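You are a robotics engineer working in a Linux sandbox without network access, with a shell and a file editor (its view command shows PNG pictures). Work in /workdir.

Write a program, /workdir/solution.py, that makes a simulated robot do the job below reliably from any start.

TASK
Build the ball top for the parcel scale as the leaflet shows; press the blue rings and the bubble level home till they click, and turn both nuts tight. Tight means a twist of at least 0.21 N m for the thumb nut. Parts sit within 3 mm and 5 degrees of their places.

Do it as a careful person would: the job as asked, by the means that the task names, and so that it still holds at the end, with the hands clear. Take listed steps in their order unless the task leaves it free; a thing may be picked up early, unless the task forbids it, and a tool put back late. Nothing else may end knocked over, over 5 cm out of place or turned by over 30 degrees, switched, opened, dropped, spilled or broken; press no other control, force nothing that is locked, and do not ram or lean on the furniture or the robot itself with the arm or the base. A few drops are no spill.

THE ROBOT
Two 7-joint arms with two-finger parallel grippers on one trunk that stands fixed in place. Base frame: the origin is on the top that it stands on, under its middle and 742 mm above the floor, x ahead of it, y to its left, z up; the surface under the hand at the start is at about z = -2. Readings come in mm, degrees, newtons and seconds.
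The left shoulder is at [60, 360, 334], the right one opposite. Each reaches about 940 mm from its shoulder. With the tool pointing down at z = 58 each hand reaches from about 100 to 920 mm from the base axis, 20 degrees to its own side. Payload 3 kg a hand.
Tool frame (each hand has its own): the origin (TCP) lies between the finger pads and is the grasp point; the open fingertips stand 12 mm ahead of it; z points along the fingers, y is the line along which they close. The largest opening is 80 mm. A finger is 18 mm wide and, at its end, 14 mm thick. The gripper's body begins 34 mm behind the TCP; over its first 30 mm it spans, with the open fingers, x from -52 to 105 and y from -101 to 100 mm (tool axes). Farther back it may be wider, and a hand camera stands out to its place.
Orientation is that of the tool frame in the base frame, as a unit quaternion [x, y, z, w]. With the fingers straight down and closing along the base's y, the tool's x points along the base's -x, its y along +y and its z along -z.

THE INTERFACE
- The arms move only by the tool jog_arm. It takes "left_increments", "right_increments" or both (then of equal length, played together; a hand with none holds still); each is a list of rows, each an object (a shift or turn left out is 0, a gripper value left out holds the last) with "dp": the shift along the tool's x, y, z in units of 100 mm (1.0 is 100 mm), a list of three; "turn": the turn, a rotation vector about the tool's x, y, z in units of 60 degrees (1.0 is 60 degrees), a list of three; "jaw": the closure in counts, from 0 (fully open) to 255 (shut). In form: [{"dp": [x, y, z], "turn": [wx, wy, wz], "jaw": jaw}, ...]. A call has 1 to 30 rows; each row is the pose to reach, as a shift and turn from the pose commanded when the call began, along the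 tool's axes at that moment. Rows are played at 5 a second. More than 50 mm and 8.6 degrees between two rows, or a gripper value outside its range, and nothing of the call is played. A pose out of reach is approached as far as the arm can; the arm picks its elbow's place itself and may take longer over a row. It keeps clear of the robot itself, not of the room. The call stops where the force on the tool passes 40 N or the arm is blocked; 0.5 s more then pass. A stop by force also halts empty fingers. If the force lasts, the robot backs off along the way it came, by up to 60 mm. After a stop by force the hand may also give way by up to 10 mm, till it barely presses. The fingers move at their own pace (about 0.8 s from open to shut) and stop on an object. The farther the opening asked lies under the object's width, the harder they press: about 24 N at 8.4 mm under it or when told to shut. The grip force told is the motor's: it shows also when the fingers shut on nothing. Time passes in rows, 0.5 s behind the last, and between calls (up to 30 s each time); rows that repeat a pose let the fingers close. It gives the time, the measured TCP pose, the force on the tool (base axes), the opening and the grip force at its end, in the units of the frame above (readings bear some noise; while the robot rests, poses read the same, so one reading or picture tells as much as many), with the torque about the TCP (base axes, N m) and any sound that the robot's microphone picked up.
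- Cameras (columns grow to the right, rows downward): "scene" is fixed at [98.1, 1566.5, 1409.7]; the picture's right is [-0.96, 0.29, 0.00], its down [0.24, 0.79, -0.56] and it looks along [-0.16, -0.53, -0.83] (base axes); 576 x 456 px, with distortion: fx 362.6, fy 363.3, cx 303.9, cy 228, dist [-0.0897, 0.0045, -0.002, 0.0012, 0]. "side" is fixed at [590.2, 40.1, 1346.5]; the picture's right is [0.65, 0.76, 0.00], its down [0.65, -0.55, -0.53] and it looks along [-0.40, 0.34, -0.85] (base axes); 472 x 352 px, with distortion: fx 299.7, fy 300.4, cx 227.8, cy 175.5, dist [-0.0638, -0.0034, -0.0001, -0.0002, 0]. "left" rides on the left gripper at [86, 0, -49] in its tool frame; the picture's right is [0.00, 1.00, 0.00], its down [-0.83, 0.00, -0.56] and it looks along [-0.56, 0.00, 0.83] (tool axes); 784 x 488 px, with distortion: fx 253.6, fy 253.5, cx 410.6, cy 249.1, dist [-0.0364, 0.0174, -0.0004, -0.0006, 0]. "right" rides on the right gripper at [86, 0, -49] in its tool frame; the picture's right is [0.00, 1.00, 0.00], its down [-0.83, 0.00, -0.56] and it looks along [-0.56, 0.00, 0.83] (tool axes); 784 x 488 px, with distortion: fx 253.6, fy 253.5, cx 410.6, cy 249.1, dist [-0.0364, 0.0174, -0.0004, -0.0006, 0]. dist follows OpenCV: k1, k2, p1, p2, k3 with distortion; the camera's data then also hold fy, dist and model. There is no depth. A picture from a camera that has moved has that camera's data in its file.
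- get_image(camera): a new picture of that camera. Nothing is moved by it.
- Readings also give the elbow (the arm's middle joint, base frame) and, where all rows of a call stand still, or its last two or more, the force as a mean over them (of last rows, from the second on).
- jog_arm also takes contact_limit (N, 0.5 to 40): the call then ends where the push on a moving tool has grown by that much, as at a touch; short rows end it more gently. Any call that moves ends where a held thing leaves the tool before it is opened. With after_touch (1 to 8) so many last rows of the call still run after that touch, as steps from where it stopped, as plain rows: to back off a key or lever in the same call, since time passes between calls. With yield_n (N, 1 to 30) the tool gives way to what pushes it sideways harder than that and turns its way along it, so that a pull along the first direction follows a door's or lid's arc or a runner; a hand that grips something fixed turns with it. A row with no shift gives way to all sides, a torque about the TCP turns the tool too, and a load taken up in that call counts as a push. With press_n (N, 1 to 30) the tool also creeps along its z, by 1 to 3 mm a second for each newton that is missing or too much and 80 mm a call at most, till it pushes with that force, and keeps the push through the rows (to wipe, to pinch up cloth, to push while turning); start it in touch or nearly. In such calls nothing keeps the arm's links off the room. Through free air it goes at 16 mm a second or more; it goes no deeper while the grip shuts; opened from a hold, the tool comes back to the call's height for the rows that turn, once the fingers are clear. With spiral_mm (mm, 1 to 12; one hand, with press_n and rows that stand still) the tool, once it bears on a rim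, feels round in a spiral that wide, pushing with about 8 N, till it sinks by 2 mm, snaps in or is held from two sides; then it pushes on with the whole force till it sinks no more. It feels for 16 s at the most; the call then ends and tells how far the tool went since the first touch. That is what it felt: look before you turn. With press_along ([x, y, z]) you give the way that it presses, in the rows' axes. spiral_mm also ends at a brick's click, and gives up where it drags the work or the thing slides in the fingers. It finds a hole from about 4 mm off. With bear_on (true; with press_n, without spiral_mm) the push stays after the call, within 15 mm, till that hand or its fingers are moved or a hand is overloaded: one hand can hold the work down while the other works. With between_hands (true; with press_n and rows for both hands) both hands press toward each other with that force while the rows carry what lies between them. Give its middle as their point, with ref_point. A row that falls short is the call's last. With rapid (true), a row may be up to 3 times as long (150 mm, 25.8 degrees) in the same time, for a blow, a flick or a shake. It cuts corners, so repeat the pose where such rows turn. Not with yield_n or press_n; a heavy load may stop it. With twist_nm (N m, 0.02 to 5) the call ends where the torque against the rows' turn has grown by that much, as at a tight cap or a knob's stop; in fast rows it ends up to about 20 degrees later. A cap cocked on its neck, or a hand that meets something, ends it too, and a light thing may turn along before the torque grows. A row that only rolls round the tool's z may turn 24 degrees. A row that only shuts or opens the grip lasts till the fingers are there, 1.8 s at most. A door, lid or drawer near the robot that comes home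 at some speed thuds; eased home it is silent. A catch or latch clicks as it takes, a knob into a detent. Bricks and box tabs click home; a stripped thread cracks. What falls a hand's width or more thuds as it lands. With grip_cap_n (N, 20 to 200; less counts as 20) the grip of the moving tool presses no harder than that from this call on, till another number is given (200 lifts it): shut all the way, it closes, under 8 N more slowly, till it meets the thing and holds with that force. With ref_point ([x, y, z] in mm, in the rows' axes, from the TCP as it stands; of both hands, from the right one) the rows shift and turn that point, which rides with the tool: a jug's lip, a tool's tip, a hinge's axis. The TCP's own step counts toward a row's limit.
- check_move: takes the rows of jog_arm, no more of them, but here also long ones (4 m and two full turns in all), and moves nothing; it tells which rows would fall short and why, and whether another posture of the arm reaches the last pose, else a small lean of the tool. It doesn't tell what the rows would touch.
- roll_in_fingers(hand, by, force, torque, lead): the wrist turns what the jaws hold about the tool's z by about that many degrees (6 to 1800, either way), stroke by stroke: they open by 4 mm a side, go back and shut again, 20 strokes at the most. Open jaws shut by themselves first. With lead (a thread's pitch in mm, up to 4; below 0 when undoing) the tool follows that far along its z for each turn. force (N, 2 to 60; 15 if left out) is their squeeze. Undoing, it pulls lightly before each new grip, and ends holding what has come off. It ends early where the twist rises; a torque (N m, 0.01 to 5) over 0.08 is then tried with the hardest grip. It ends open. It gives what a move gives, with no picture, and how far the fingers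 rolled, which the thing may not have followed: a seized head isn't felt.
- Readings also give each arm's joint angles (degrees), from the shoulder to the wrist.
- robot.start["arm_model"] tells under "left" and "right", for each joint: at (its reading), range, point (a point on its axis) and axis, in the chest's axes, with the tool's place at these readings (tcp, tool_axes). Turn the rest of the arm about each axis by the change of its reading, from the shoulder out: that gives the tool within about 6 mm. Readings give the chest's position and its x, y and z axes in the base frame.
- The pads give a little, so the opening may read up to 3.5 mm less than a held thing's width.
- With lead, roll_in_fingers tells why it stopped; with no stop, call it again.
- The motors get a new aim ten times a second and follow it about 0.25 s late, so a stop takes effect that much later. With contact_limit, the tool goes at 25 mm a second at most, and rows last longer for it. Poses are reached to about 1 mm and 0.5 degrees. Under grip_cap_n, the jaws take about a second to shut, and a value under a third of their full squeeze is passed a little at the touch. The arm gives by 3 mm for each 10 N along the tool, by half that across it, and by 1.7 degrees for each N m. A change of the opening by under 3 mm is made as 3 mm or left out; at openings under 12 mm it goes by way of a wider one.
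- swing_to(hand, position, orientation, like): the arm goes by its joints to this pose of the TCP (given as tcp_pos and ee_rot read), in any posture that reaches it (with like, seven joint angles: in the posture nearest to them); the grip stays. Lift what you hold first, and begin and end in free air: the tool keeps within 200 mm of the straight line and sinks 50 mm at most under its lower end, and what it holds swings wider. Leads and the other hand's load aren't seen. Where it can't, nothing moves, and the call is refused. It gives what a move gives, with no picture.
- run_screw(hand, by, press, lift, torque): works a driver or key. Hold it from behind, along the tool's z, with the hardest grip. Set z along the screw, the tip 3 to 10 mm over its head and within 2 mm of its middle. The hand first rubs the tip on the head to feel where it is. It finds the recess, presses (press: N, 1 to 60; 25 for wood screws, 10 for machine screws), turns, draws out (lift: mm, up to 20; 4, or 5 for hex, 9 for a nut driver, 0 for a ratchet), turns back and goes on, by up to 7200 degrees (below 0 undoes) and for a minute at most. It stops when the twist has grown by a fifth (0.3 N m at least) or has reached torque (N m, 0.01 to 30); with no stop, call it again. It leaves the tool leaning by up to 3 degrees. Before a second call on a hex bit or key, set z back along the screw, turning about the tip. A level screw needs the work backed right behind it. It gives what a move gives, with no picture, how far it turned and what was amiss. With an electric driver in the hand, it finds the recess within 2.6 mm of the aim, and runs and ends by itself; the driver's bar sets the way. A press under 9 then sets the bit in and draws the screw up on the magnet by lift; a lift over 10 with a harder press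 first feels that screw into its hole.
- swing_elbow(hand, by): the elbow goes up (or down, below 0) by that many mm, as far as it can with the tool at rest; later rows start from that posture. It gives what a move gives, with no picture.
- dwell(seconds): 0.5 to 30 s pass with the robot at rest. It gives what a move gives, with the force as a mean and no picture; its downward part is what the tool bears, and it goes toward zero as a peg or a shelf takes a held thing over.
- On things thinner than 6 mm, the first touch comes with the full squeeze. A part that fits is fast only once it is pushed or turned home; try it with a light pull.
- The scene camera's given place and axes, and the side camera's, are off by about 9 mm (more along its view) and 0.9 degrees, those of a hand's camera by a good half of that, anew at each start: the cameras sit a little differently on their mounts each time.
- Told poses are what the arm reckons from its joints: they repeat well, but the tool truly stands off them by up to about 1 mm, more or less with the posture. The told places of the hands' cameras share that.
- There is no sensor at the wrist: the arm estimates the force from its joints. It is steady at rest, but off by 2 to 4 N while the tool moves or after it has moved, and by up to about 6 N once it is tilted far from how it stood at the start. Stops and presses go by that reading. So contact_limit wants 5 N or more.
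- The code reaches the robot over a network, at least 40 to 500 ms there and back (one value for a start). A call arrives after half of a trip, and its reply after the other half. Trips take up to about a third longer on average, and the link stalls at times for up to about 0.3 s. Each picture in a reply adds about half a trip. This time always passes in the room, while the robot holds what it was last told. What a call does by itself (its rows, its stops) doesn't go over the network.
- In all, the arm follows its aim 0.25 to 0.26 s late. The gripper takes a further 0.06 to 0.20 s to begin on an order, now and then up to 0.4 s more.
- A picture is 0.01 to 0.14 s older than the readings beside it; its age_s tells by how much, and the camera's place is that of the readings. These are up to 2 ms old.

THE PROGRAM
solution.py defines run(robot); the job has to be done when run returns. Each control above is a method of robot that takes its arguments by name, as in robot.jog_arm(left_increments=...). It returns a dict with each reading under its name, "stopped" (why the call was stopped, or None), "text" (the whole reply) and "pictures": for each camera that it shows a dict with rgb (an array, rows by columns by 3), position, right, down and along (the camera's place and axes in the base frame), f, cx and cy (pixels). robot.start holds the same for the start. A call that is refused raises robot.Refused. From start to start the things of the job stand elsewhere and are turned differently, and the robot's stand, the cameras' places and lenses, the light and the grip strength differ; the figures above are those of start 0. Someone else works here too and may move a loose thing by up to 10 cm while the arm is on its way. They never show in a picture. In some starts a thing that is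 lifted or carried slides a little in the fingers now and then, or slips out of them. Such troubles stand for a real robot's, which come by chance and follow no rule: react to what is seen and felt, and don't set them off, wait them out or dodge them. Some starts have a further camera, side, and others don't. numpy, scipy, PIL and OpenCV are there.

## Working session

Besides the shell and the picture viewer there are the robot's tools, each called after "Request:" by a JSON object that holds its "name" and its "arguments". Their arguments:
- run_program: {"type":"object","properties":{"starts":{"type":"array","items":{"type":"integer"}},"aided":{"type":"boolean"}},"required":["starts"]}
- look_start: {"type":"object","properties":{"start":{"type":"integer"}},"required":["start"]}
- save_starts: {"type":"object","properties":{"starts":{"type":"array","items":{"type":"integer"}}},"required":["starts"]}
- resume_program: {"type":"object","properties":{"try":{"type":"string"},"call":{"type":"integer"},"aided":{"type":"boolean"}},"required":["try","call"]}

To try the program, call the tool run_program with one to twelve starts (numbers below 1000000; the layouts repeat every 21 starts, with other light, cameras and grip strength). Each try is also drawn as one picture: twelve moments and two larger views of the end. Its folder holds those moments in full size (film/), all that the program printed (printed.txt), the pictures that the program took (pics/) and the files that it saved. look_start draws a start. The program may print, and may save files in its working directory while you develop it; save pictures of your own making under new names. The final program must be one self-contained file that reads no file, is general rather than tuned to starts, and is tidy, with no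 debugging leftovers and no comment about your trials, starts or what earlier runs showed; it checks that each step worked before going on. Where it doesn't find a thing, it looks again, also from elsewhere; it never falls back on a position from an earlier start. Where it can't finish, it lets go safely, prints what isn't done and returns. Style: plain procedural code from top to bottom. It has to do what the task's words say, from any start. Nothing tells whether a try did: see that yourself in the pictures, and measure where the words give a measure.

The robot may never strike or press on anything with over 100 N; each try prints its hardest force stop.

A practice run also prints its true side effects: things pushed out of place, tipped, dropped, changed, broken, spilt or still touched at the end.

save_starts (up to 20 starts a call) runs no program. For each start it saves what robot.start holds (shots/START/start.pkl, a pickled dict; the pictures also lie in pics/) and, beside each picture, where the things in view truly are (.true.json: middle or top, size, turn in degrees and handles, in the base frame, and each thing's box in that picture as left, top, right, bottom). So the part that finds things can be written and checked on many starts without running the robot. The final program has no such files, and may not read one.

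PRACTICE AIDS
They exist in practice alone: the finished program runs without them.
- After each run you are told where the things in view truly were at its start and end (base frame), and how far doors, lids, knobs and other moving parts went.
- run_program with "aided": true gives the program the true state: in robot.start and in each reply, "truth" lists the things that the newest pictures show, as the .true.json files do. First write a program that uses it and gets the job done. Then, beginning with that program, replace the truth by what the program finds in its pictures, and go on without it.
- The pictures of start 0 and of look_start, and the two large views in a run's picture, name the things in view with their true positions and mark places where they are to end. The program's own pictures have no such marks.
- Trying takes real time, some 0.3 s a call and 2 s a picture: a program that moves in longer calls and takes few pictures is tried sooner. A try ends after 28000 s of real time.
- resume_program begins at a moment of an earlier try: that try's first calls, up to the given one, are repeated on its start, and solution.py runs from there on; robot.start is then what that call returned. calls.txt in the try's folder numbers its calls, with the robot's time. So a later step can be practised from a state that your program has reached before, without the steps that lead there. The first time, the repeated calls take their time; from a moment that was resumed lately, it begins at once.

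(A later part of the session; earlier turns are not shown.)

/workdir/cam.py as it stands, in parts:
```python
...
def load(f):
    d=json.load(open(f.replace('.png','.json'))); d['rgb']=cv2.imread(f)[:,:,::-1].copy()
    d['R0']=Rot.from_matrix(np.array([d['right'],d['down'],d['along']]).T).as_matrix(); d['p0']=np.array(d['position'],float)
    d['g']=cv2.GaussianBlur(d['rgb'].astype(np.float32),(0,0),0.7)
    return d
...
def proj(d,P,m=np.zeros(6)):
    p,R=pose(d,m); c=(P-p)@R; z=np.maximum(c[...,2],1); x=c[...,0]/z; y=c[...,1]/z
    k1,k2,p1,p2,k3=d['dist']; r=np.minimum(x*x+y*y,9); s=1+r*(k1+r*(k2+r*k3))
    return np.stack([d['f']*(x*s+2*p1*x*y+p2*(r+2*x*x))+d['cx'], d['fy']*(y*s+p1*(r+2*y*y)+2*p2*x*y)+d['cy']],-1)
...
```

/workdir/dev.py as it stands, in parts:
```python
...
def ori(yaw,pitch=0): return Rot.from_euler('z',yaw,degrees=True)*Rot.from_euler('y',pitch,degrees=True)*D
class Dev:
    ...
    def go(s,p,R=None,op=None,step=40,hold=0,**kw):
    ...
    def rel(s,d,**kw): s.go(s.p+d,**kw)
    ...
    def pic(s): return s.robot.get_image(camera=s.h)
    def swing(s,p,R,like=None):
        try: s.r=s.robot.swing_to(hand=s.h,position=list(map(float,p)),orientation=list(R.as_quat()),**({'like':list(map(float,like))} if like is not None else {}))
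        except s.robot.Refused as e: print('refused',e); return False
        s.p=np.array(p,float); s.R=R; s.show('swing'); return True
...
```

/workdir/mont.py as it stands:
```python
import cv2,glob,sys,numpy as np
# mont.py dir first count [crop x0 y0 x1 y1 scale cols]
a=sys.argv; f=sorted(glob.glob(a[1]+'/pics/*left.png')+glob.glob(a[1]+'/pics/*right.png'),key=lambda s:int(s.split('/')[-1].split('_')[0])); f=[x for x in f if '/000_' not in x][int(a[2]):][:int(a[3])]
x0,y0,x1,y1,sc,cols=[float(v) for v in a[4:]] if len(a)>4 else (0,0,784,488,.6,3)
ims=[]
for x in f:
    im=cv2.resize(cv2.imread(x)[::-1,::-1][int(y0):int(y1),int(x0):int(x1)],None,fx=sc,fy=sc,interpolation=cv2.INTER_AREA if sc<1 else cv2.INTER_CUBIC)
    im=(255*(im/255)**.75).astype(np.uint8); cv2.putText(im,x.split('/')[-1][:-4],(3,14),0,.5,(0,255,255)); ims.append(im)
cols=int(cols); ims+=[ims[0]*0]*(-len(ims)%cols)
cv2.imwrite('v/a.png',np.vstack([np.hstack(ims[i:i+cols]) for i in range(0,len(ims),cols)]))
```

```bash
cd /workdir; d=$(ls -d runs/* | tail -1); head -25 $d/printed.txt | sed 's/q \[[^]]*\]//; s/the commanded pose.*//' | cut -c1-330;  python3 mont.py $d 0 16 180 40 580 460 .9 5
```

```text
93.4 go [343.  532.6 135.1] err [ 0.1 -0.4 -0.5] [-0.2  0.  -0.2] F [0.0, 0.9, -1.3] Mz -0.08 op 0.0 0.2 
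96.2 go [598.9 722.9 122.1] err [-1.1 -0.1 -0.9] [ 0.   0.1 -0.1] F [0.8, 0.2, -0.1] Mz 0.04 op 44.8 0.1 
97.5 go [638.9 722.7  73.4] err [-0.1 -0.3  0.4] [-0.1  0.  -0.2] F [-0.1, 0.4, 1.8] Mz 0.08 op 44.8 0.1 
99.6 go [638.2 722.6  16. ] err [-0.8 -0.4 -1. ] [-0.1 -0.1 -0.2] F [-1.2, -0.1, -1.5] Mz 0.14 op 44.8 0.0 
101.5 go [638.1 722.5  16. ] err [-0.9 -0.5 -1. ] [-0.1 -0.1 -0.2] F [-1.3, -0.7, -1.4] Mz 0.09 op 19.6 29.5 
102.7 go [637.9 722.1  76.5] err [-1.1 -0.9 -0.5] [-0.1  0.  -0.2] F [-0.2, -0.1, -0.7] Mz -0.15 op 19.6 29.3 
104.7 go [558.8 699.3 121.6] err [-1.2 -0.7 -1.4] [-0.1 -0.1 -0.2] F [0.3, 0.4, -2.2] Mz 0.07 op 19.6 29.3 
106.3 go [449.2 620.2 132.3] err [-0.8  0.2 -0.7] [-0.1  0.  -0.1] F [0.2, 2.1, -1.0] Mz 0.12 op 19.6 29.7 
109.3 go [472.8 508.  122.2] err [-0.  -0.2 -0.8] [-0.1 -0.2  0.4] F [-1.1, 0.2, -1.4] Mz -0.02 op 19.6 28.7 
110.3 go [472.2 507.4  88.2] err [-0.6 -0.8 -0.8] [-0.1 -0.2 -0.1] F [1.0, 0.0, -1.3] Mz 0.04 op 19.6 29.3 
113.8 go contact_limit [472.8 508.   73.1] err [-0.  -0.2  0.1] [-0.2  0.  -0.1] F [1.6, 0.3, -1.4] Mz 0.21 op 19.6 28.6 
118.5 go contact_limit [472.7 508.1  47.2] err [-0.1 -0.1  4.2] [-0.  -0.5 -0.1] F [0.9, 0.6, -0.7] Mz 0.11 op 19.6 28.4  stopped in row 16 (left hand): the force on the tool changed by as much as was asked; 
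120.2 go [472.7 508.2  47.1] err [ 0.   0.1 -0.1] [0.  0.5 0. ] F [1.1, -0.3, -1.2] Mz 0.1 op 39.8 0.1 
121.4 go [472.  507.9 117.4] err [-0.7 -0.2  0.2] [ 0.   0.5 -0.1] F [-1.1, 0.6, 0.6] Mz -0.11 op 39.8 0.1 
   T [('ball top platter', [404.0, 522.0, 26.0], 0, [-7.0, 60.0]), ('stop bar', [472.0, 509.0, 36.0], 0, [23.0, 49.0])]
125.9 go [436.8 238.4 114.8] err [-0.6  0.   1.8] [0.5 0.1 0.2] F [0.2, -0.3, 0.2] Mz 0.11 op 44.8 0.1 
129.1 go [436.9 238.3  54.7] err [-0.5 -0.1  1.7] [ 0.1 -0.5  0.2] F [-1.2, -0.6, 0.4] Mz 0.13 op 44.8 0.0 
130.9 go [436.8 238.4   9.8] err [-0.6  0.   1.8] [ 0.2 -0.6 -0. ] F [-0.4, -0.4, -0.4] Mz 0.12 op 44.8 0.1 
132.7 go [436.6 238.5  10. ] err [-0.8  0.1  2. ] [ 0.2 -0.6 -0. ] F [-0.3, -0.3, -0.4] Mz 0.11 op 28.3 29.2 
134.1 go [436.2 238.8 110.1] err [-1.2  0.4  2.1] [ 0.  -0.4 -0. ] F [0.0, -0.5, -1.4] Mz -0.07 op 28.3 28.9 
138.2 go [455.2 420.2 113.3] err [-0.4  0.3  0.3] [0.6 0.  0.4] F [0.5, -1.2, -0.3] Mz 0.13 op 28.3 29.1 
139.3 go [455.4 419.8  81.5] err [-0.2 -0.1  0.5] [0.6 0.  0.4] F [-0.9, 1.0, -0.7] Mz 0.09 op 28.3 29.3 
141.9 go contact_limit [455.8 419.7  75.8] err [ 0.2 -0.2 10.8] [0.6 0.  0.4] F [0.7, 0.2, 0.6] Mz 0.1 op 28.3 28.6  stopped in row 6 (left hand): the force on the tool changed by as much as was asked; 
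148.0 go press_n spiral_mm [456.2 419.6  72.4] err [ 0.4 -0.1 -3.4] [ 0.1  0.5 -0. ] F [0.7, -0.2, -0.1] Mz 0.24 op 28.3 29.5  the left tool went since the first touch: [0.3, -0.7, -3.5] stopped in row 5 (left hand): it sank and bears again, or is held from two sides; 
211.4 roll [456.4 419.5  72.6] err [ 0.2 -0.1  0.2] [   0.2   -1.3 -119.4] F [0.3, -0.5, -1.5] Mz -0.09 op 43.7 0.2  fingers rolled: 1140.0 strokes: 7
```

View /workdir/v/a.png

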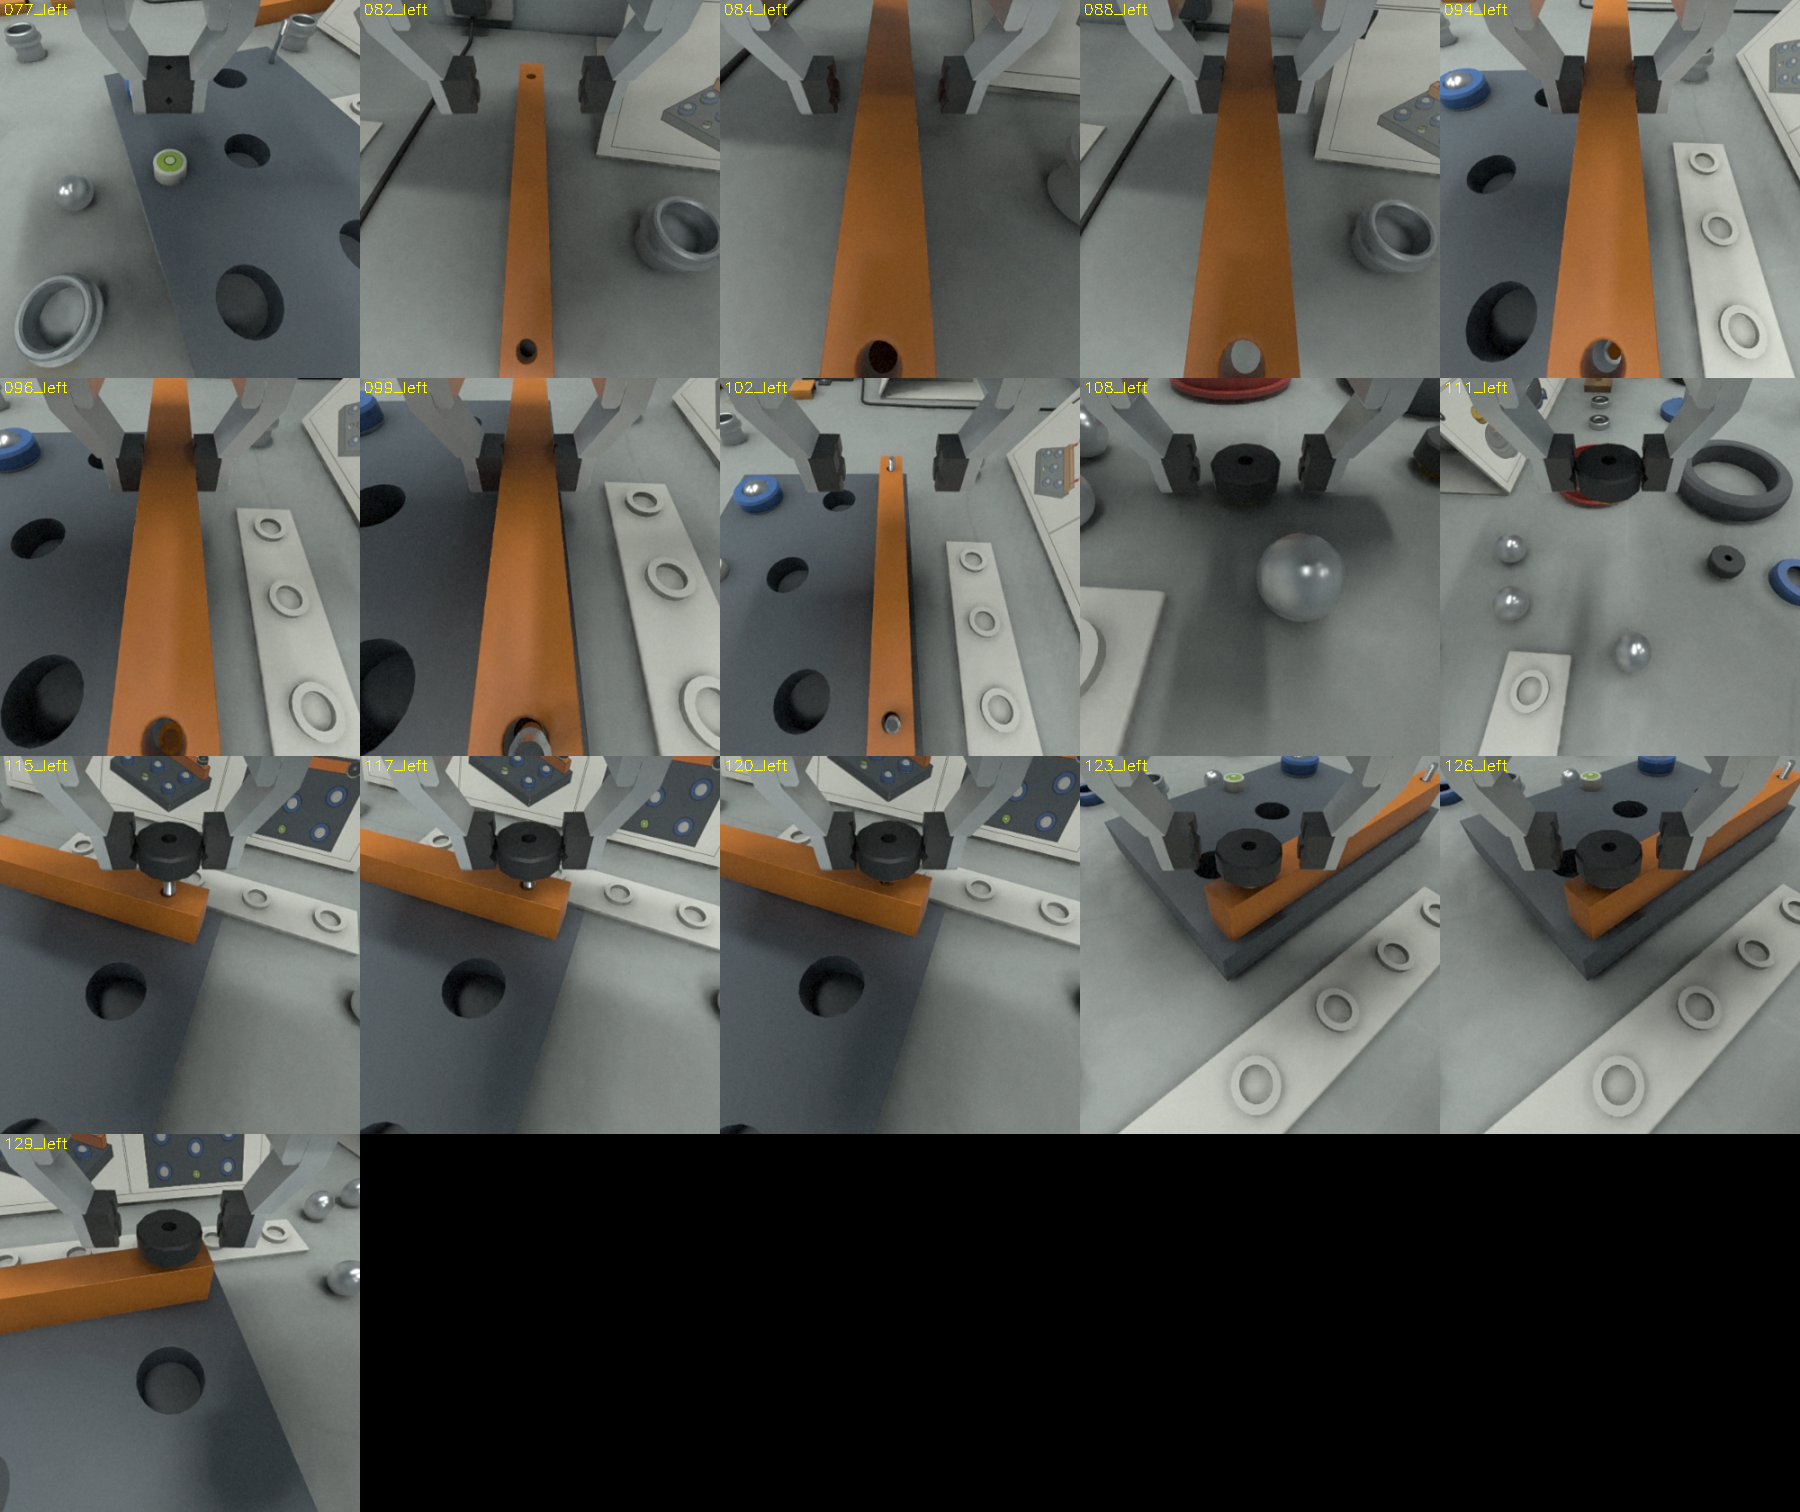

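```bash
cd /workdir; tail -9 runs/008_start1/calls.txt
cat > solution.py <<'E'
import sys; sys.path.insert(0,'/workdir')
from dev import *
def run(robot):
    d=Dev(robot); Z=-7
    def turn(a,**kw): d.go(d.p,d.R*Rot.from_euler('z',a,degrees=True),**kw)
    import io,contextlib
    def q(f,*a,**k):
        with contextlib.redirect_stdout(io.StringIO()): f(*a,**k)
        print(round(d.r['left_joint angles'][6]),d.r['left_moment'][2],d.r['left_opening'],d.r.get('heard',''),end=' | ')
    q(d.rel,[0,0,-5]); q(turn,-20);  q(turn,10); q(d.jaw,0); print()
    for i in range(24): q(turn,1.5)
    print([(t['centre'],t['yaw']) for t in robot.get_image(camera='scene')['truth'] if 'platter' in t['name']])
    q(d.jaw,40); q(d.jaw,40); print()
    for i in range(4): q(turn,1.5)
    print()
    d.rel([0,0,150])
    d.swing([400,200,200],ori(-30),[10,0,0,140,0,40,0])
    d.swing([400,200,200],ori(-30),[-30,-30,60,150,30,40,-60])
    d.swing([300,700,200],ori(60),[-50,0,0,140,0,40,0])
    d.swing([700,480,60],ori(0))
E
```

```text
100 211.7 s get_image
101 273.6 s roll_in_fingers
102 273.9 s get_image
103 324.4 s roll_in_fingers
104 324.7 s get_image
105 325.9 s jog_arm
106 327.1 s jog_arm
107 327.4 s get_image
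108 327.9 s get_image
```

Request:
{"name": "resume_program", "arguments": {"try": "008_start1", "call": 102, "aided": true}}

```text
start 1: the program ran to its end; ended at 326 s after 40 calls; force stops 2, the hardest at 86 N; side effects: ball top leaflet is still touched; picture: runs/009_start1/film.png
truly, at the start (base frame, mm): ball top platter middle [404.0, 522.0, 26.0], turned -101.0 degrees; ball cup middle [260.0, 491.0, 9.0], turned -15.0 degrees; steel ball middle [428.0, 734.0, 5.0], turned 107.0 degrees; ball cup middle [206.0, 679.0, 9.0], turned 63.0 degrees; steel ball middle [430.0, 293.0, 5.0], turned -121.0 degrees; ball cup middle [292.0, 789.0, 9.0], turned 128.0 degrees; steel ball middle [283.0, 561.0, 5.0], turned 81.0 degrees; ball cup middle [361.0, 785.0, 9.0], turned 97.0 degrees; steel ball middle [515.0, 192.0, 5.0], turned 163.0 degrees; ball cup middle [591.0, 649.0, 9.0], turned -136.0 degrees; steel ball middle [511.0, 244.0, 5.0], turned 163.0 degrees; stop bar middle [639.0, 723.0, 6.0], turned 176.0 degrees; retaining ring middle [279.0, 363.0, -1.0], turned 88.0 degrees; retaining ring middle [283.0, 262.0, -1.0], turned -3.0 degrees; retaining ring middle [354.0, 327.0, -1.0], turned 60.0 degrees; retaining ring middle [178.0, 457.0, -1.0], turned 115.0 degrees
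truly, at the end (base frame, mm): ball top platter middle [358.0, 521.0, 26.0], turned -123.0 degrees; ball cup middle [227.0, 510.0, 9.0], turned -18.0 degrees; steel ball middle [358.0, 615.0, 31.0], turned 42.0 degrees; ball cup middle [206.0, 679.0, 9.0], turned 63.0 degrees; steel ball middle [430.0, 293.0, 5.0], turned -121.0 degrees; ball cup middle [292.0, 789.0, 9.0], turned 128.0 degrees; steel ball middle [227.0, 591.0, 5.0], turned 65.0 degrees; ball cup middle [358.0, 616.0, 19.0], turned 72.0 degrees; steel ball middle [515.0, 192.0, 5.0], turned 163.0 degrees; ball cup middle [591.0, 649.0, 9.0], turned -136.0 degrees; steel ball middle [511.0, 244.0, 5.0], turned 163.0 degrees; stop bar middle [416.0, 483.0, 36.0], turned -123.0 degrees; retaining ring middle [279.0, 363.0, -1.0], turned 88.0 degrees; retaining ring middle [283.0, 262.0, -1.0], turned -3.0 degrees; retaining ring middle [358.0, 616.0, 32.0], turned 135.0 degrees; retaining ring middle [178.0, 457.0, -1.0], turned 115.0 degrees
-206 0.25 42.6  | -186 0.16 42.6  | -195 0.1 42.6  | -195 0.08 28.3  | 
-196 0.15 28.3  | -197 0.13 28.3  | -199 0.29 28.3  | -200 0.05 28.3  | -200 0.05 28.3  | -201 0.02 28.3  | -202 0.06 28.3  | -203 0.06 28.3  | -203 -0.11 28.3  | -204 0.14 28.3  | -205 0.02 28.3  | -206 0.02 28.3  | -206 -0.09 28.3  | -208 0.0 28.3  | -208 0.06 28.3  | -209 0.07 28.3  | -208 0.04 28.3  | -209 -0.06 28.3  | -208 0.26 28.3  | -209 0.09 28.3  | -209 0.04 28.3  | -209 0.05 28.3  | -209 0.05 28.3  | -209 0.04 28.3  | [([403.0, 521.0, 26.0], -101.0)]
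-209 0.02 40.0  | -209 0.03 40.0  | 
-209 0.17 40.0  | -209 0.15 40.0  | -209 0.07 40.0  | -209 0.09 40.0  | 
313.7 go [458.4 419.   64.7] err [   1.8   -0.1 -148.8] [ 1.4 -0.9 -7.7] F [1.0, 0.1, -0.7] Mz 0.05 op 40.0 0.0 q [ -97   60   75  148  -87   57 -209] left hand out of reach, approached as far as the arm can: row 1 (row 1: joint 7 at its end (1 is at the shoulder); short by 37.0 mm and 1.0 degrees)
315.9 swing [416.2 374.6  37.6] err [  16.2  174.6 -162.4] [ -13.     5.6 -155.7] F [0.5, 1.1, -0.5] Mz -0.11 op 40.3 0.0 q [ -84   51   69  149  -76   55 -184] stopped (left hand): the force on the tool passed its limit at 40 N (the readings are from after the stop); the commanded pose is now the measured one
320.2 swing [400.1 199.7 199.6] err [ 0.1 -0.3 -0.4] [0.  0.1 0.1] F [0.4, -0.1, -1.0] Mz -0.1 op 40.0 0.1 q [-43 -46  73 155  55  58 -44]
323.2 swing [299.7 700.4 199.3] err [-0.3  0.4 -0.7] [ 0.1  0.1 -0.1] F [0.4, 0.2, -0.6] Mz 0.33 op 40.0 0.0 q [-59 -10   5 152   2  38   4]
325.5 swing [666.2 536.4  91.9] err [-33.8  56.4  31.9] [ 0.6  0.1 -7.3] F [-7.0, 2.4, 5.6] Mz 0.1 op 40.0 0.2 q [-18  34   2 109  -1  38  -8] stopped (left hand): the force on the tool passed its limit at 86 N (the readings are from after the stop); the commanded pose is now the measured one
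```

```bash
cd /workdir
cat > solution.py <<'E'
import sys; sys.path.insert(0,'/workdir')
from dev import *
def run(robot):
    d=Dev(robot); Z=-7
    def turn(a,**kw): d.go(d.p,d.R*Rot.from_euler('z',a,degrees=True),**kw)
    import io,contextlib
    def q(f,*a,**k):
        with contextlib.redirect_stdout(io.StringIO()): f(*a,**k)
        m=[robot.dwell(seconds=1)['left_moment'][2] for i in range(2)]
        print(round(d.r['left_joint angles'][6],1),d.r['left_moment'][2],m,d.r['left_opening'],d.r.get('heard',''),d.r['stopped'] or '',end=' | ')
    def plat(): print([(t['centre'],t['yaw']) for t in robot.get_image(camera='scene')['truth'] if 'platter' in t['name']])
    q(d.rel,[0,0,-6]); q(turn,-20);  q(turn,10); q(d.jaw,0); print(); d.pic()
    for i in range(10): q(turn,2)
    plat(); d.pic()
    q(turn,30); plat(); d.pic()
    q(d.jaw,40); print()
    for i in range(2): q(turn,2)
    q(turn,-60); q(d.jaw,0); q(turn,60,twist_nm=.35); q(d.jaw,40); plat()
E
```

```text
(no output)
```

Request:
{"name": "resume_program", "arguments": {"try": "008_start1", "call": 104, "aided": true}}

```text
start 1: the program ran to its end; ended at 475 s after 72 calls; force stops 0; side effects: none; picture: runs/010_start1/film.png
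truly, at the start (base frame, mm): ball top platter middle [404.0, 522.0, 26.0], turned -101.0 degrees; ball cup middle [260.0, 491.0, 9.0], turned -15.0 degrees; steel ball middle [428.0, 734.0, 5.0], turned 107.0 degrees; ball cup middle [206.0, 679.0, 9.0], turned 63.0 degrees; steel ball middle [430.0, 293.0, 5.0], turned -121.0 degrees; ball cup middle [292.0, 789.0, 9.0], turned 128.0 degrees; steel ball middle [283.0, 561.0, 5.0], turned 81.0 degrees; ball cup middle [361.0, 785.0, 9.0], turned 97.0 degrees; steel ball middle [515.0, 192.0, 5.0], turned 163.0 degrees; ball cup middle [591.0, 649.0, 9.0], turned -136.0 degrees; steel ball middle [511.0, 244.0, 5.0], turned 163.0 degrees; stop bar middle [639.0, 723.0, 6.0], turned 176.0 degrees; retaining ring middle [279.0, 363.0, -1.0], turned 88.0 degrees; retaining ring middle [283.0, 262.0, -1.0], turned -3.0 degrees; retaining ring middle [354.0, 327.0, -1.0], turned 60.0 degrees; retaining ring middle [178.0, 457.0, -1.0], turned 115.0 degrees
truly, at the end (base frame, mm): ball top platter middle [404.0, 521.0, 26.0], turned -101.0 degrees; ball cup middle [260.0, 491.0, 9.0], turned -15.0 degrees; ball cup middle [206.0, 679.0, 9.0], turned 63.0 degrees; steel ball middle [430.0, 293.0, 5.0], turned -121.0 degrees; ball cup middle [292.0, 789.0, 9.0], turned 128.0 degrees; steel ball middle [515.0, 192.0, 5.0], turned 163.0 degrees; ball cup middle [591.0, 649.0, 9.0], turned -136.0 degrees; steel ball middle [511.0, 244.0, 5.0], turned 163.0 degrees; stop bar middle [472.0, 508.0, 36.0], turned -101.0 degrees; retaining ring middle [279.0, 363.0, -1.0], turned 88.0 degrees; retaining ring middle [283.0, 262.0, -1.0], turned -3.0 degrees; retaining ring middle [368.0, 609.0, 32.0], turned 157.0 degrees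; retaining ring middle [178.0, 457.0, -1.0], turned 115.0 degrees; retaining ring middle [196.0, 297.0, -1.0], turned -101.0 degrees; bubble level middle [342.0, 533.0, 23.0], turned 177.0 degrees; thumb nut middle [337.0, 236.0, 1.0], turned 89.0 degrees
-70.8 0.13 [0.11, 0.09] 43.4   | -53.3 0.1 [0.09, 0.1] 43.4   | -62.2 0.1 [0.1, 0.1] 43.4   | -62.1 0.14 [0.04, 0.07] 28.3   | 
-63.7 0.34 [0.13, 0.17] 28.0   | -65.5 0.28 [0.16, 0.06] 28.0   | -67.3 0.18 [0.01, 0.04] 27.7   | -69.0 0.31 [0.18, 0.18] 27.7   | -70.6 0.44 [0.37, 0.28] 27.7   | -72.2 0.13 [-0.09, -0.11] 27.7   | -73.9 0.5 [0.26, 0.22] 27.7   | -75.6 0.68 [0.43, 0.4] 27.7   | -77.3 0.43 [0.23, 0.17] 27.7   | -79.2 0.36 [0.21, 0.17] 28.0   | [([404.0, 521.0, 26.0], -101.0)]
-105.1 0.38 [0.32, 0.32] 28.0   | [([404.0, 521.0, 26.0], -101.0)]
-105.7 0.06 [0.08, 0.08] 39.8   | 
-107.2 0.06 [0.07, 0.05] 39.8   | -109.1 0.1 [0.09, 0.09] 39.8   | -57.6 0.21 [0.17, 0.18] 39.8   | -57.7 0.23 [0.22, 0.25] 28.3   | -109.4 0.36 [0.13, 0.29] 28.3   | -109.8 0.09 [0.08, 0.08] 40.0   | [([404.0, 521.0, 26.0], -101.0)]
```

```bash
cd /workdir
mkdir -p src; cat > src/00_head.py <<'E'
"""Builds the ball top: cups, balls, rings, bubble level, stop bar and thumb nuts, in the leaflet's order.

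Lengths are in mm, angles in degrees, places in the base frame unless a name says otherwise.
"""
from types import SimpleNamespace

import cv2
import numpy as np
from scipy.optimize import least_squares
from scipy.spatial.transform import Rotation

UP = np.array([0.0, 0.0, 1.0])
TOOL_DOWN = np.diag([-1.0, 1.0, -1.0])

# The right arm as (link offset, joint offset, twist) per joint; the left arm is its mirror image.
LINKS = [(0, 334, 0), (0, 0, -90), (0, 316, 90), (82.5, 0, 90), (-82.5, 384, -90), (0, 0, 90), (88, 207, 90)]
JOINT_SIGN = np.array([1, 1, 1, -1, 1, -1, 1])
JOINT_ZERO = np.array([0, 0, 0, 0, 0, 180, 180])
JOINT_RANGE = np.array([[-164, -99, -164, 6, -164, -33, -209], [164, 99, 164, 174, 164, 179, 119]], float)
EASY_POSTURE = np.array([0, -10, 0, 130, 0, 50, -20], float)
SIDE = {"left": 1, "right": -1}
OTHER = {"left": "right", "right": "left"}
# Spheres that wrap an arm: (link, x, y, z in that link's frame, radius). Link 6 is the tool frame.
SPHERES = np.array([
    (0, 0, -75, 0, 62), (0, 0, -30, -20, 62), (0, 0, -35, -70, 60), (0, 0, -5, -120, 60), (0, 0, 0, -170, 60),
    (1, 0, 0, 75, 62), (1, 0, -20, 30, 62), (1, 0, -70, 35, 60), (1, 0, -120, 5, 60), (1, 0, -170, 0, 60),
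    (2, 0, 0, -100, 60), (2, 30, 25, -50, 58), (2, 82, 60, 0, 57),
    (3, 0, 0, 0, 57), (3, 0, 0, 60, 57), (3, -50, 45, 25, 58), (3, -82, 95, 0, 60),
    (4, 0, 0, -220, 60), (4, 0, 50, -175, 50), (4, 0, 80, -125, 36), (4, 0, 90, -70, 38), (4, 0, 70, 0, 60),
    (5, 0, 0, 0, 54), (5, 85, -10, 0, 52), (5, 85, 35, 0, 54),
    (6, 0, 0, -135, 52), (6, 0, 55, -125, 36), (6, 0, -55, -125, 36), (6, 0, 72, -66, 40), (6, 0, -72, -66, 40),
    (6, 0, 25, -66, 42), (6, 0, -25, -66, 42), (6, 50, 0, -85, 28), (6, 90, 0, -62, 34), (6, 0, 0, -15, 32)], float)
FIRST_WRIST_SPHERE, FIRST_HAND_SPHERE = 20, 25
E
cat > src/10_geometry.py <<'E'


# ---------------------------------------------------------------- geometry and kinematics

def unit(v):
    v = np.asarray(v, float)
    return v / (np.linalg.norm(v, axis=-1, keepdims=True) + 1e-12)


def turn(vector):
    """The rotation matrix of a rotation vector."""
    return Rotation.from_rotvec(vector, degrees=True).as_matrix()


def turn_vector(matrix):
    return Rotation.from_matrix(matrix).as_rotvec(degrees=True)


def tool_axes(yaw, pitch=0.0):
    """Fingers down, the camera facing along yaw; a positive pitch makes the camera look more steeply."""
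    return turn([0, 0, yaw]) @ turn([0, pitch, 0]) @ TOOL_DOWN


def heading(v):
    return np.degrees(np.arctan2(v[1], v[0]))


def shoulder(hand):
    return np.array([60.0, 360.0 * SIDE[hand], 0.0])


def link_frames(hand, joints):
    """Origins (n, 7, 3) and axes (n, 7, 3, 3) of the links; the last link is the tool."""
    angles = np.radians(np.atleast_2d(joints) * JOINT_SIGN + JOINT_ZERO) * -SIDE[hand]
    cos, sin = np.cos(angles)[..., None], np.sin(angles)[..., None]
    x, y, z = np.eye(3)[:, None] * np.ones((len(angles), 1))
    origin, origins, axes = shoulder(hand), [], []
    for i, (offset, length, twist) in enumerate(LINKS):
        if twist:
            way = np.sign(twist) * -SIDE[hand]
            y, z = way * z, -way * y
        origin = origin + offset * x + length * z
        x, y = cos[:, i] * x + sin[:, i] * y, cos[:, i] * y - sin[:, i] * x
        origins.append(origin)
        axes.append(np.stack([x, y, z], -1))
    return np.stack(origins, 1), np.stack(axes, 1)


def solve_joints(hand, joints, places, axes, steps, ease=0.0):
    """Damped inverse kinematics for many poses at once; ease draws the joints away from their ends."""
    joints = np.array(np.atleast_2d(joints), float)
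    low, high = JOINT_RANGE[0] + 1.5, JOINT_RANGE[1] - 1.5
    for step in range(steps + 1):
        origins, frames = link_frames(hand, joints)
        twist = np.radians(turn_vector(axes @ frames[:, 6].transpose(0, 2, 1)))
        error = np.hstack([(places - origins[:, 6]) / 300, twist])
        if step == steps:
            break
        spin = frames[..., 2] * (JOINT_SIGN * -SIDE[hand])[:, None]
        effect = np.concatenate([np.cross(spin, origins[:, 6:] - origins) / 300, spin], 2)
        drift = np.zeros_like(joints)
        if step < steps - 6:
            push = np.clip(low + 20 - joints, 0, None) - np.clip(joints - high + 20, 0, None)
            drift = ease * np.radians(push + (EASY_POSTURE - joints) * [0, 0.1, 0.3, 0, 0.1, 0, 0])
        wanted = error - np.einsum("njk,nj->nk", effect, drift)
        normal = effect.transpose(0, 2, 1) @ effect + 3e-4 * np.eye(6)
        change = np.degrees(drift + (effect @ np.linalg.solve(normal, wanted[..., None]))[..., 0])
        change /= np.maximum(np.abs(change).max(1, keepdims=True) / 20, 1)
        joints = np.clip(joints + change, low, high)
    return joints, np.linalg.norm(error, axis=1) < 0.001


def arm_spheres(origins, frames):
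    link = SPHERES[:, 0].astype(int)
    return origins[:, link] + (frames[:, link] @ SPHERES[:, 1:4, None])[..., 0]
E
cat > build.sh <<'E'
cd /workdir; cat src/*.py > main.py
E
sh build.sh; python3 -c "
from main import *
import pickle,time
np.set_printoptions(precision=2,suppress=True)
for i in (0,7):
  s=pickle.load(open(f'shots/{i}/start.pkl','rb'))
  for h in SIDE:
    o,f=link_frames(h,s[h+'_joint angles']); print(o[0,6]-s[h+'_tcp_pos'],o[0,3]-s[h+'_elbow'],turn_vector(f[0,6]@TOOL_DOWN))
o,f=link_frames('left',[-144.5, -72.0, 98.4, 122.8, 78.9, 73.8, 5.7]); print(o[0,6],turn_vector(f[0,6]@tool_axes(90).T))
t=time.time(); q,ok=solve_joints('left',np.random.uniform(*JOINT_RANGE,(1000,7)),np.array([195,475,75]),tool_axes(0),50,.3); print(time.time()-t,ok.mean()); print(np.unique((q[ok]/10).round()*10,axis=0)[::8])
import cam
ims=[]
for i,c in ((9,'scene'),(16,'scene'),(3,'scene'),(18,'scene')):
  s=pickle.load(open(f'shots/{i}/start.pkl','rb')); d=cam.load(f'shots/{i}/pics/000_{c}.png'); im=cv2.resize(d['rgb'][:,:,::-1],None,fx=2,fy=2,interpolation=cv2.INTER_CUBIC)
  for h in SIDE:
    C=arm_spheres(*link_frames(h,s[h+'_joint angles']))[0]
    for p,r in zip(C,SPHERES[:,4]): cv2.circle(im,tuple((cam.proj(d,p)*2).astype(int)),int(2*r*d['f']/((p-d['p0'])@d['R0'][:,2])),(0,0,255))
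  ims.append(im[:560,:800])
cv2.imwrite('v/a.png',np.vstack([np.hstack(ims[:2]),np.hstack(ims[2:])]))
"
```

```text
[0.01 0.09 0.54] [ 0.42  0.07 -0.06] [0.09 0.05 0.05]
[ 0.03  0.48 -0.2 ] [-0.33 -0.18 -0.35] [ 0.01 -0.01 -0.01]
[ 0.67 -0.12  0.18] [0.37 0.19 0.46] [-0.03 -0.03  0.05]
[-0.25  0.18 -0.21] [ 0.01 -0.37 -0.1 ] [0.04 0.   0.05]
[480.87 699.12 118.81] [-0.31  0.04  0.05]
0.12008476257324219 0.026
[[-110.   10.   90.  170.  120.  -10. -140.]
 [  10.   10.  -60.  170. -150.  -10.  100.]]
```

View /workdir/v/a.png

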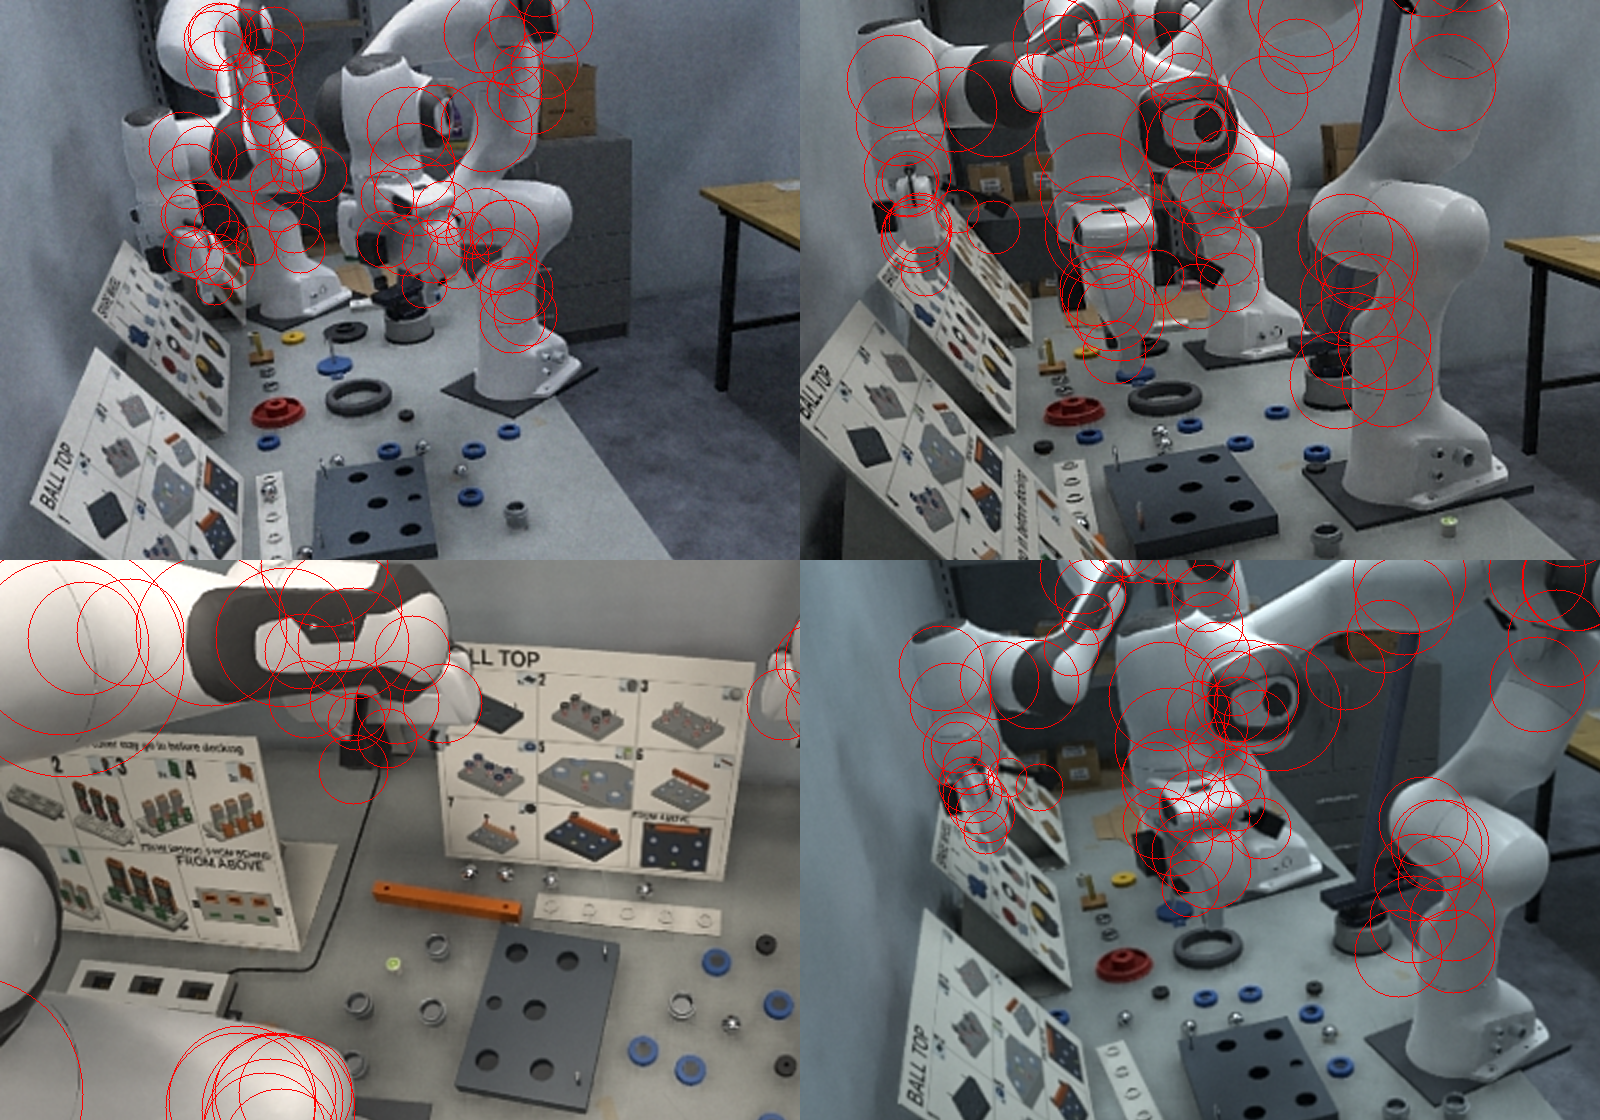

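```bash
cd /workdir; python3 - <<'E'
s=open('src/10_geometry.py').read()
s=s.replace('''def arm_spheres(origins, frames):
    link = SPHERES[:, 0].astype(int)
    return origins[:, link] + (frames[:, link] @ SPHERES[:, 1:4, None])[..., 0]''','''def arm_spheres(hand, origins, frames):
    link, local = SPHERES[:, 0].astype(int), SPHERES[:, 1:4] * [1, -SIDE[hand], 1]
    return origins[:, link] + (frames[:, link] @ local[..., None])[..., 0]''')
open('src/10_geometry.py','w').write(s)
E
sh build.sh; cat > solution.py <<'E'
import sys; sys.path.insert(0,'/workdir')
from dev import *
def run(robot):
    d=Dev(robot); r=Dev(robot,'right')
    r.go([400,-150,340],ori(45)); r.go([400,-20,200],ori(90,-60))
    d.go([400,200,260],ori(0),op=50); r.pic()
    d.go([400,130,260],ori(-90)); r.pic()
    d.go([400,200,260],ori(0)); d.go([400,200,260],ori(90)); r.pic()
    r.go([300,-100,200],ori(100,-30)); r.go([270,-30,170],ori(150,-25)); r.pic()
E
```

```text
(no output)
```

Request:
{"name": "run_program", "arguments": {"starts": [1], "aided": true}}

```text
start 1: the program ran to its end; ended at 23 s after 12 calls; force stops 0; side effects: none; picture: runs/011_start1/film.png
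truly, at the start (base frame, mm): ball top platter middle [404.0, 522.0, 26.0], turned -101.0 degrees; ball cup middle [260.0, 491.0, 9.0], turned -15.0 degrees; steel ball middle [428.0, 734.0, 5.0], turned 107.0 degrees; ball cup middle [206.0, 679.0, 9.0], turned 63.0 degrees; steel ball middle [430.0, 293.0, 5.0], turned -121.0 degrees; ball cup middle [292.0, 789.0, 9.0], turned 128.0 degrees; steel ball middle [283.0, 561.0, 5.0], turned 81.0 degrees; ball cup middle [361.0, 785.0, 9.0], turned 97.0 degrees; steel ball middle [515.0, 192.0, 5.0], turned 163.0 degrees; ball cup middle [591.0, 649.0, 9.0], turned -136.0 degrees; steel ball middle [511.0, 244.0, 5.0], turned 163.0 degrees; stop bar middle [639.0, 723.0, 6.0], turned 176.0 degrees; retaining ring middle [279.0, 363.0, -1.0], turned 88.0 degrees; retaining ring middle [283.0, 262.0, -1.0], turned -3.0 degrees; retaining ring middle [354.0, 327.0, -1.0], turned 60.0 degrees; retaining ring middle [178.0, 457.0, -1.0], turned 115.0 degrees
truly, at the end (base frame, mm): ball top platter middle [404.0, 522.0, 26.0], turned -101.0 degrees; ball cup middle [260.0, 491.0, 9.0], turned -15.0 degrees; steel ball middle [428.0, 734.0, 5.0], turned 107.0 degrees; ball cup middle [206.0, 679.0, 9.0], turned 63.0 degrees; steel ball middle [430.0, 293.0, 5.0], turned -121.0 degrees; ball cup middle [292.0, 789.0, 9.0], turned 128.0 degrees; steel ball middle [283.0, 561.0, 5.0], turned 81.0 degrees; ball cup middle [361.0, 785.0, 9.0], turned 97.0 degrees; steel ball middle [515.0, 192.0, 5.0], turned 163.0 degrees; ball cup middle [591.0, 649.0, 9.0], turned -136.0 degrees; steel ball middle [511.0, 244.0, 5.0], turned 163.0 degrees; stop bar middle [639.0, 723.0, 6.0], turned 176.0 degrees; retaining ring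 middle [279.0, 363.0, -1.0], turned 88.0 degrees; retaining ring middle [283.0, 262.0, -1.0], turned -3.0 degrees; retaining ring middle [354.0, 327.0, -1.0], turned 60.0 degrees; retaining ring middle [178.0, 457.0, -1.0], turned 115.0 degrees
2.1 go [ 399.  -150.3  340. ] err [-1.  -0.3  0. ] [ 0.   0.  -0.1] F [-1.0, 1.2, 0.9] Mz -0.13 op 80.1 0.0 q [ 32 -27   0 144   0  62 -13]
4.9 go [401.4 -20.4 200. ] err [ 1.4 -0.4  0. ] [ 0.1 -0.1 -0.2] F [-3.1, 0.1, 0.7] Mz -0.56 op 80.1 0.1 q [ 106   -2  -71  149  102   46 -145]
7.2 go [399.8 199.5 260.2] err [-0.2 -0.5  0.2] [-0.5  0.1  0.1] F [1.0, -0.2, 0.7] Mz 0.07 op 50.1 0.1 q [ -6 -29  33 155  19  52  11]
10.9 go [400.1 129.6 260.4] err [ 0.1 -0.4  0.4] [ 0.  -0.2  0.3] F [0.3, 0.1, 0.1] Mz 0.03 op 50.1 0.1 q [ 12 -20  22 150  10  49 -64]
14.6 go [400.2 200.3 259.5] err [ 0.2  0.3 -0.5] [ 0.   0.2 -0.1] F [-0.5, -0.1, -0.1] Mz -0.08 op 50.1 0.0 q [ -6 -28  31 155  18  52  11]
17.9 go [400.  199.8 260.2] err [ 0.  -0.2  0.2] [-0.  -0.2 -0.2] F [0.3, -0.7, 0.0] Mz 0.0 op 50.1 0.0 q [-23 -36  49 154  32  56  91]
20.1 go [ 300.2 -101.1  200.3] err [ 0.2 -1.1  0.3] [0.2 0.2 0.2] F [-1.9, -0.2, 0.4] Mz -0.14 op 80.1 0.0 q [ 67 -28 -27 171  37  22 -92]
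22.3 go [270.2 -30.3 170. ] err [ 0.2 -0.3  0. ] [-0.   0.  -0.1] F [-1.6, -0.7, 1.5] Mz -0.08 op 80.1 0.0 q [  82   -8  -32  154   32   42 -125]
```

```bash
cd /workdir; d=$(ls -d runs/* | tail -1); python3 - $d <<'E'
import sys,glob
from cam import *
f=sorted(glob.glob(sys.argv[1]+'/pics/*right.png'))[1:]
ims=[]
def side(fn,y,x0,z0,res,step):
    d=load(fn); X,Z=np.meshgrid(np.arange(-400,400)*res+x0,z0-np.arange(-450,100)*res)
    uv=proj(d,np.stack([X,0*X+y,Z],-1)).astype(np.float32); im=(255*(cv2.remap(d['rgb'],uv[...,0],uv[...,1],cv2.INTER_CUBIC)[:,:,::-1]/255)**.6).astype(np.uint8).copy()
    for a in range(-7,8):
        for b in range(-1,8): cv2.drawMarker(im,(int(400+a*step/res),int(450-b*step/res)),(0,0,255) if a*b else (0,255,255),0,5)
    return im
ims=[side(f[0],185,400,260,1/3,20),side(f[1],121,400,260,1/3,20),side(f[1],78,400,260,1/3,20),side('shots/18/pics/000_scene.png',0,0,0,1,50)]
cv2.imwrite('v/a.png',np.vstack([np.hstack(ims[:2]),np.hstack(ims[2:])]))
E
```

```text
(no output)
```

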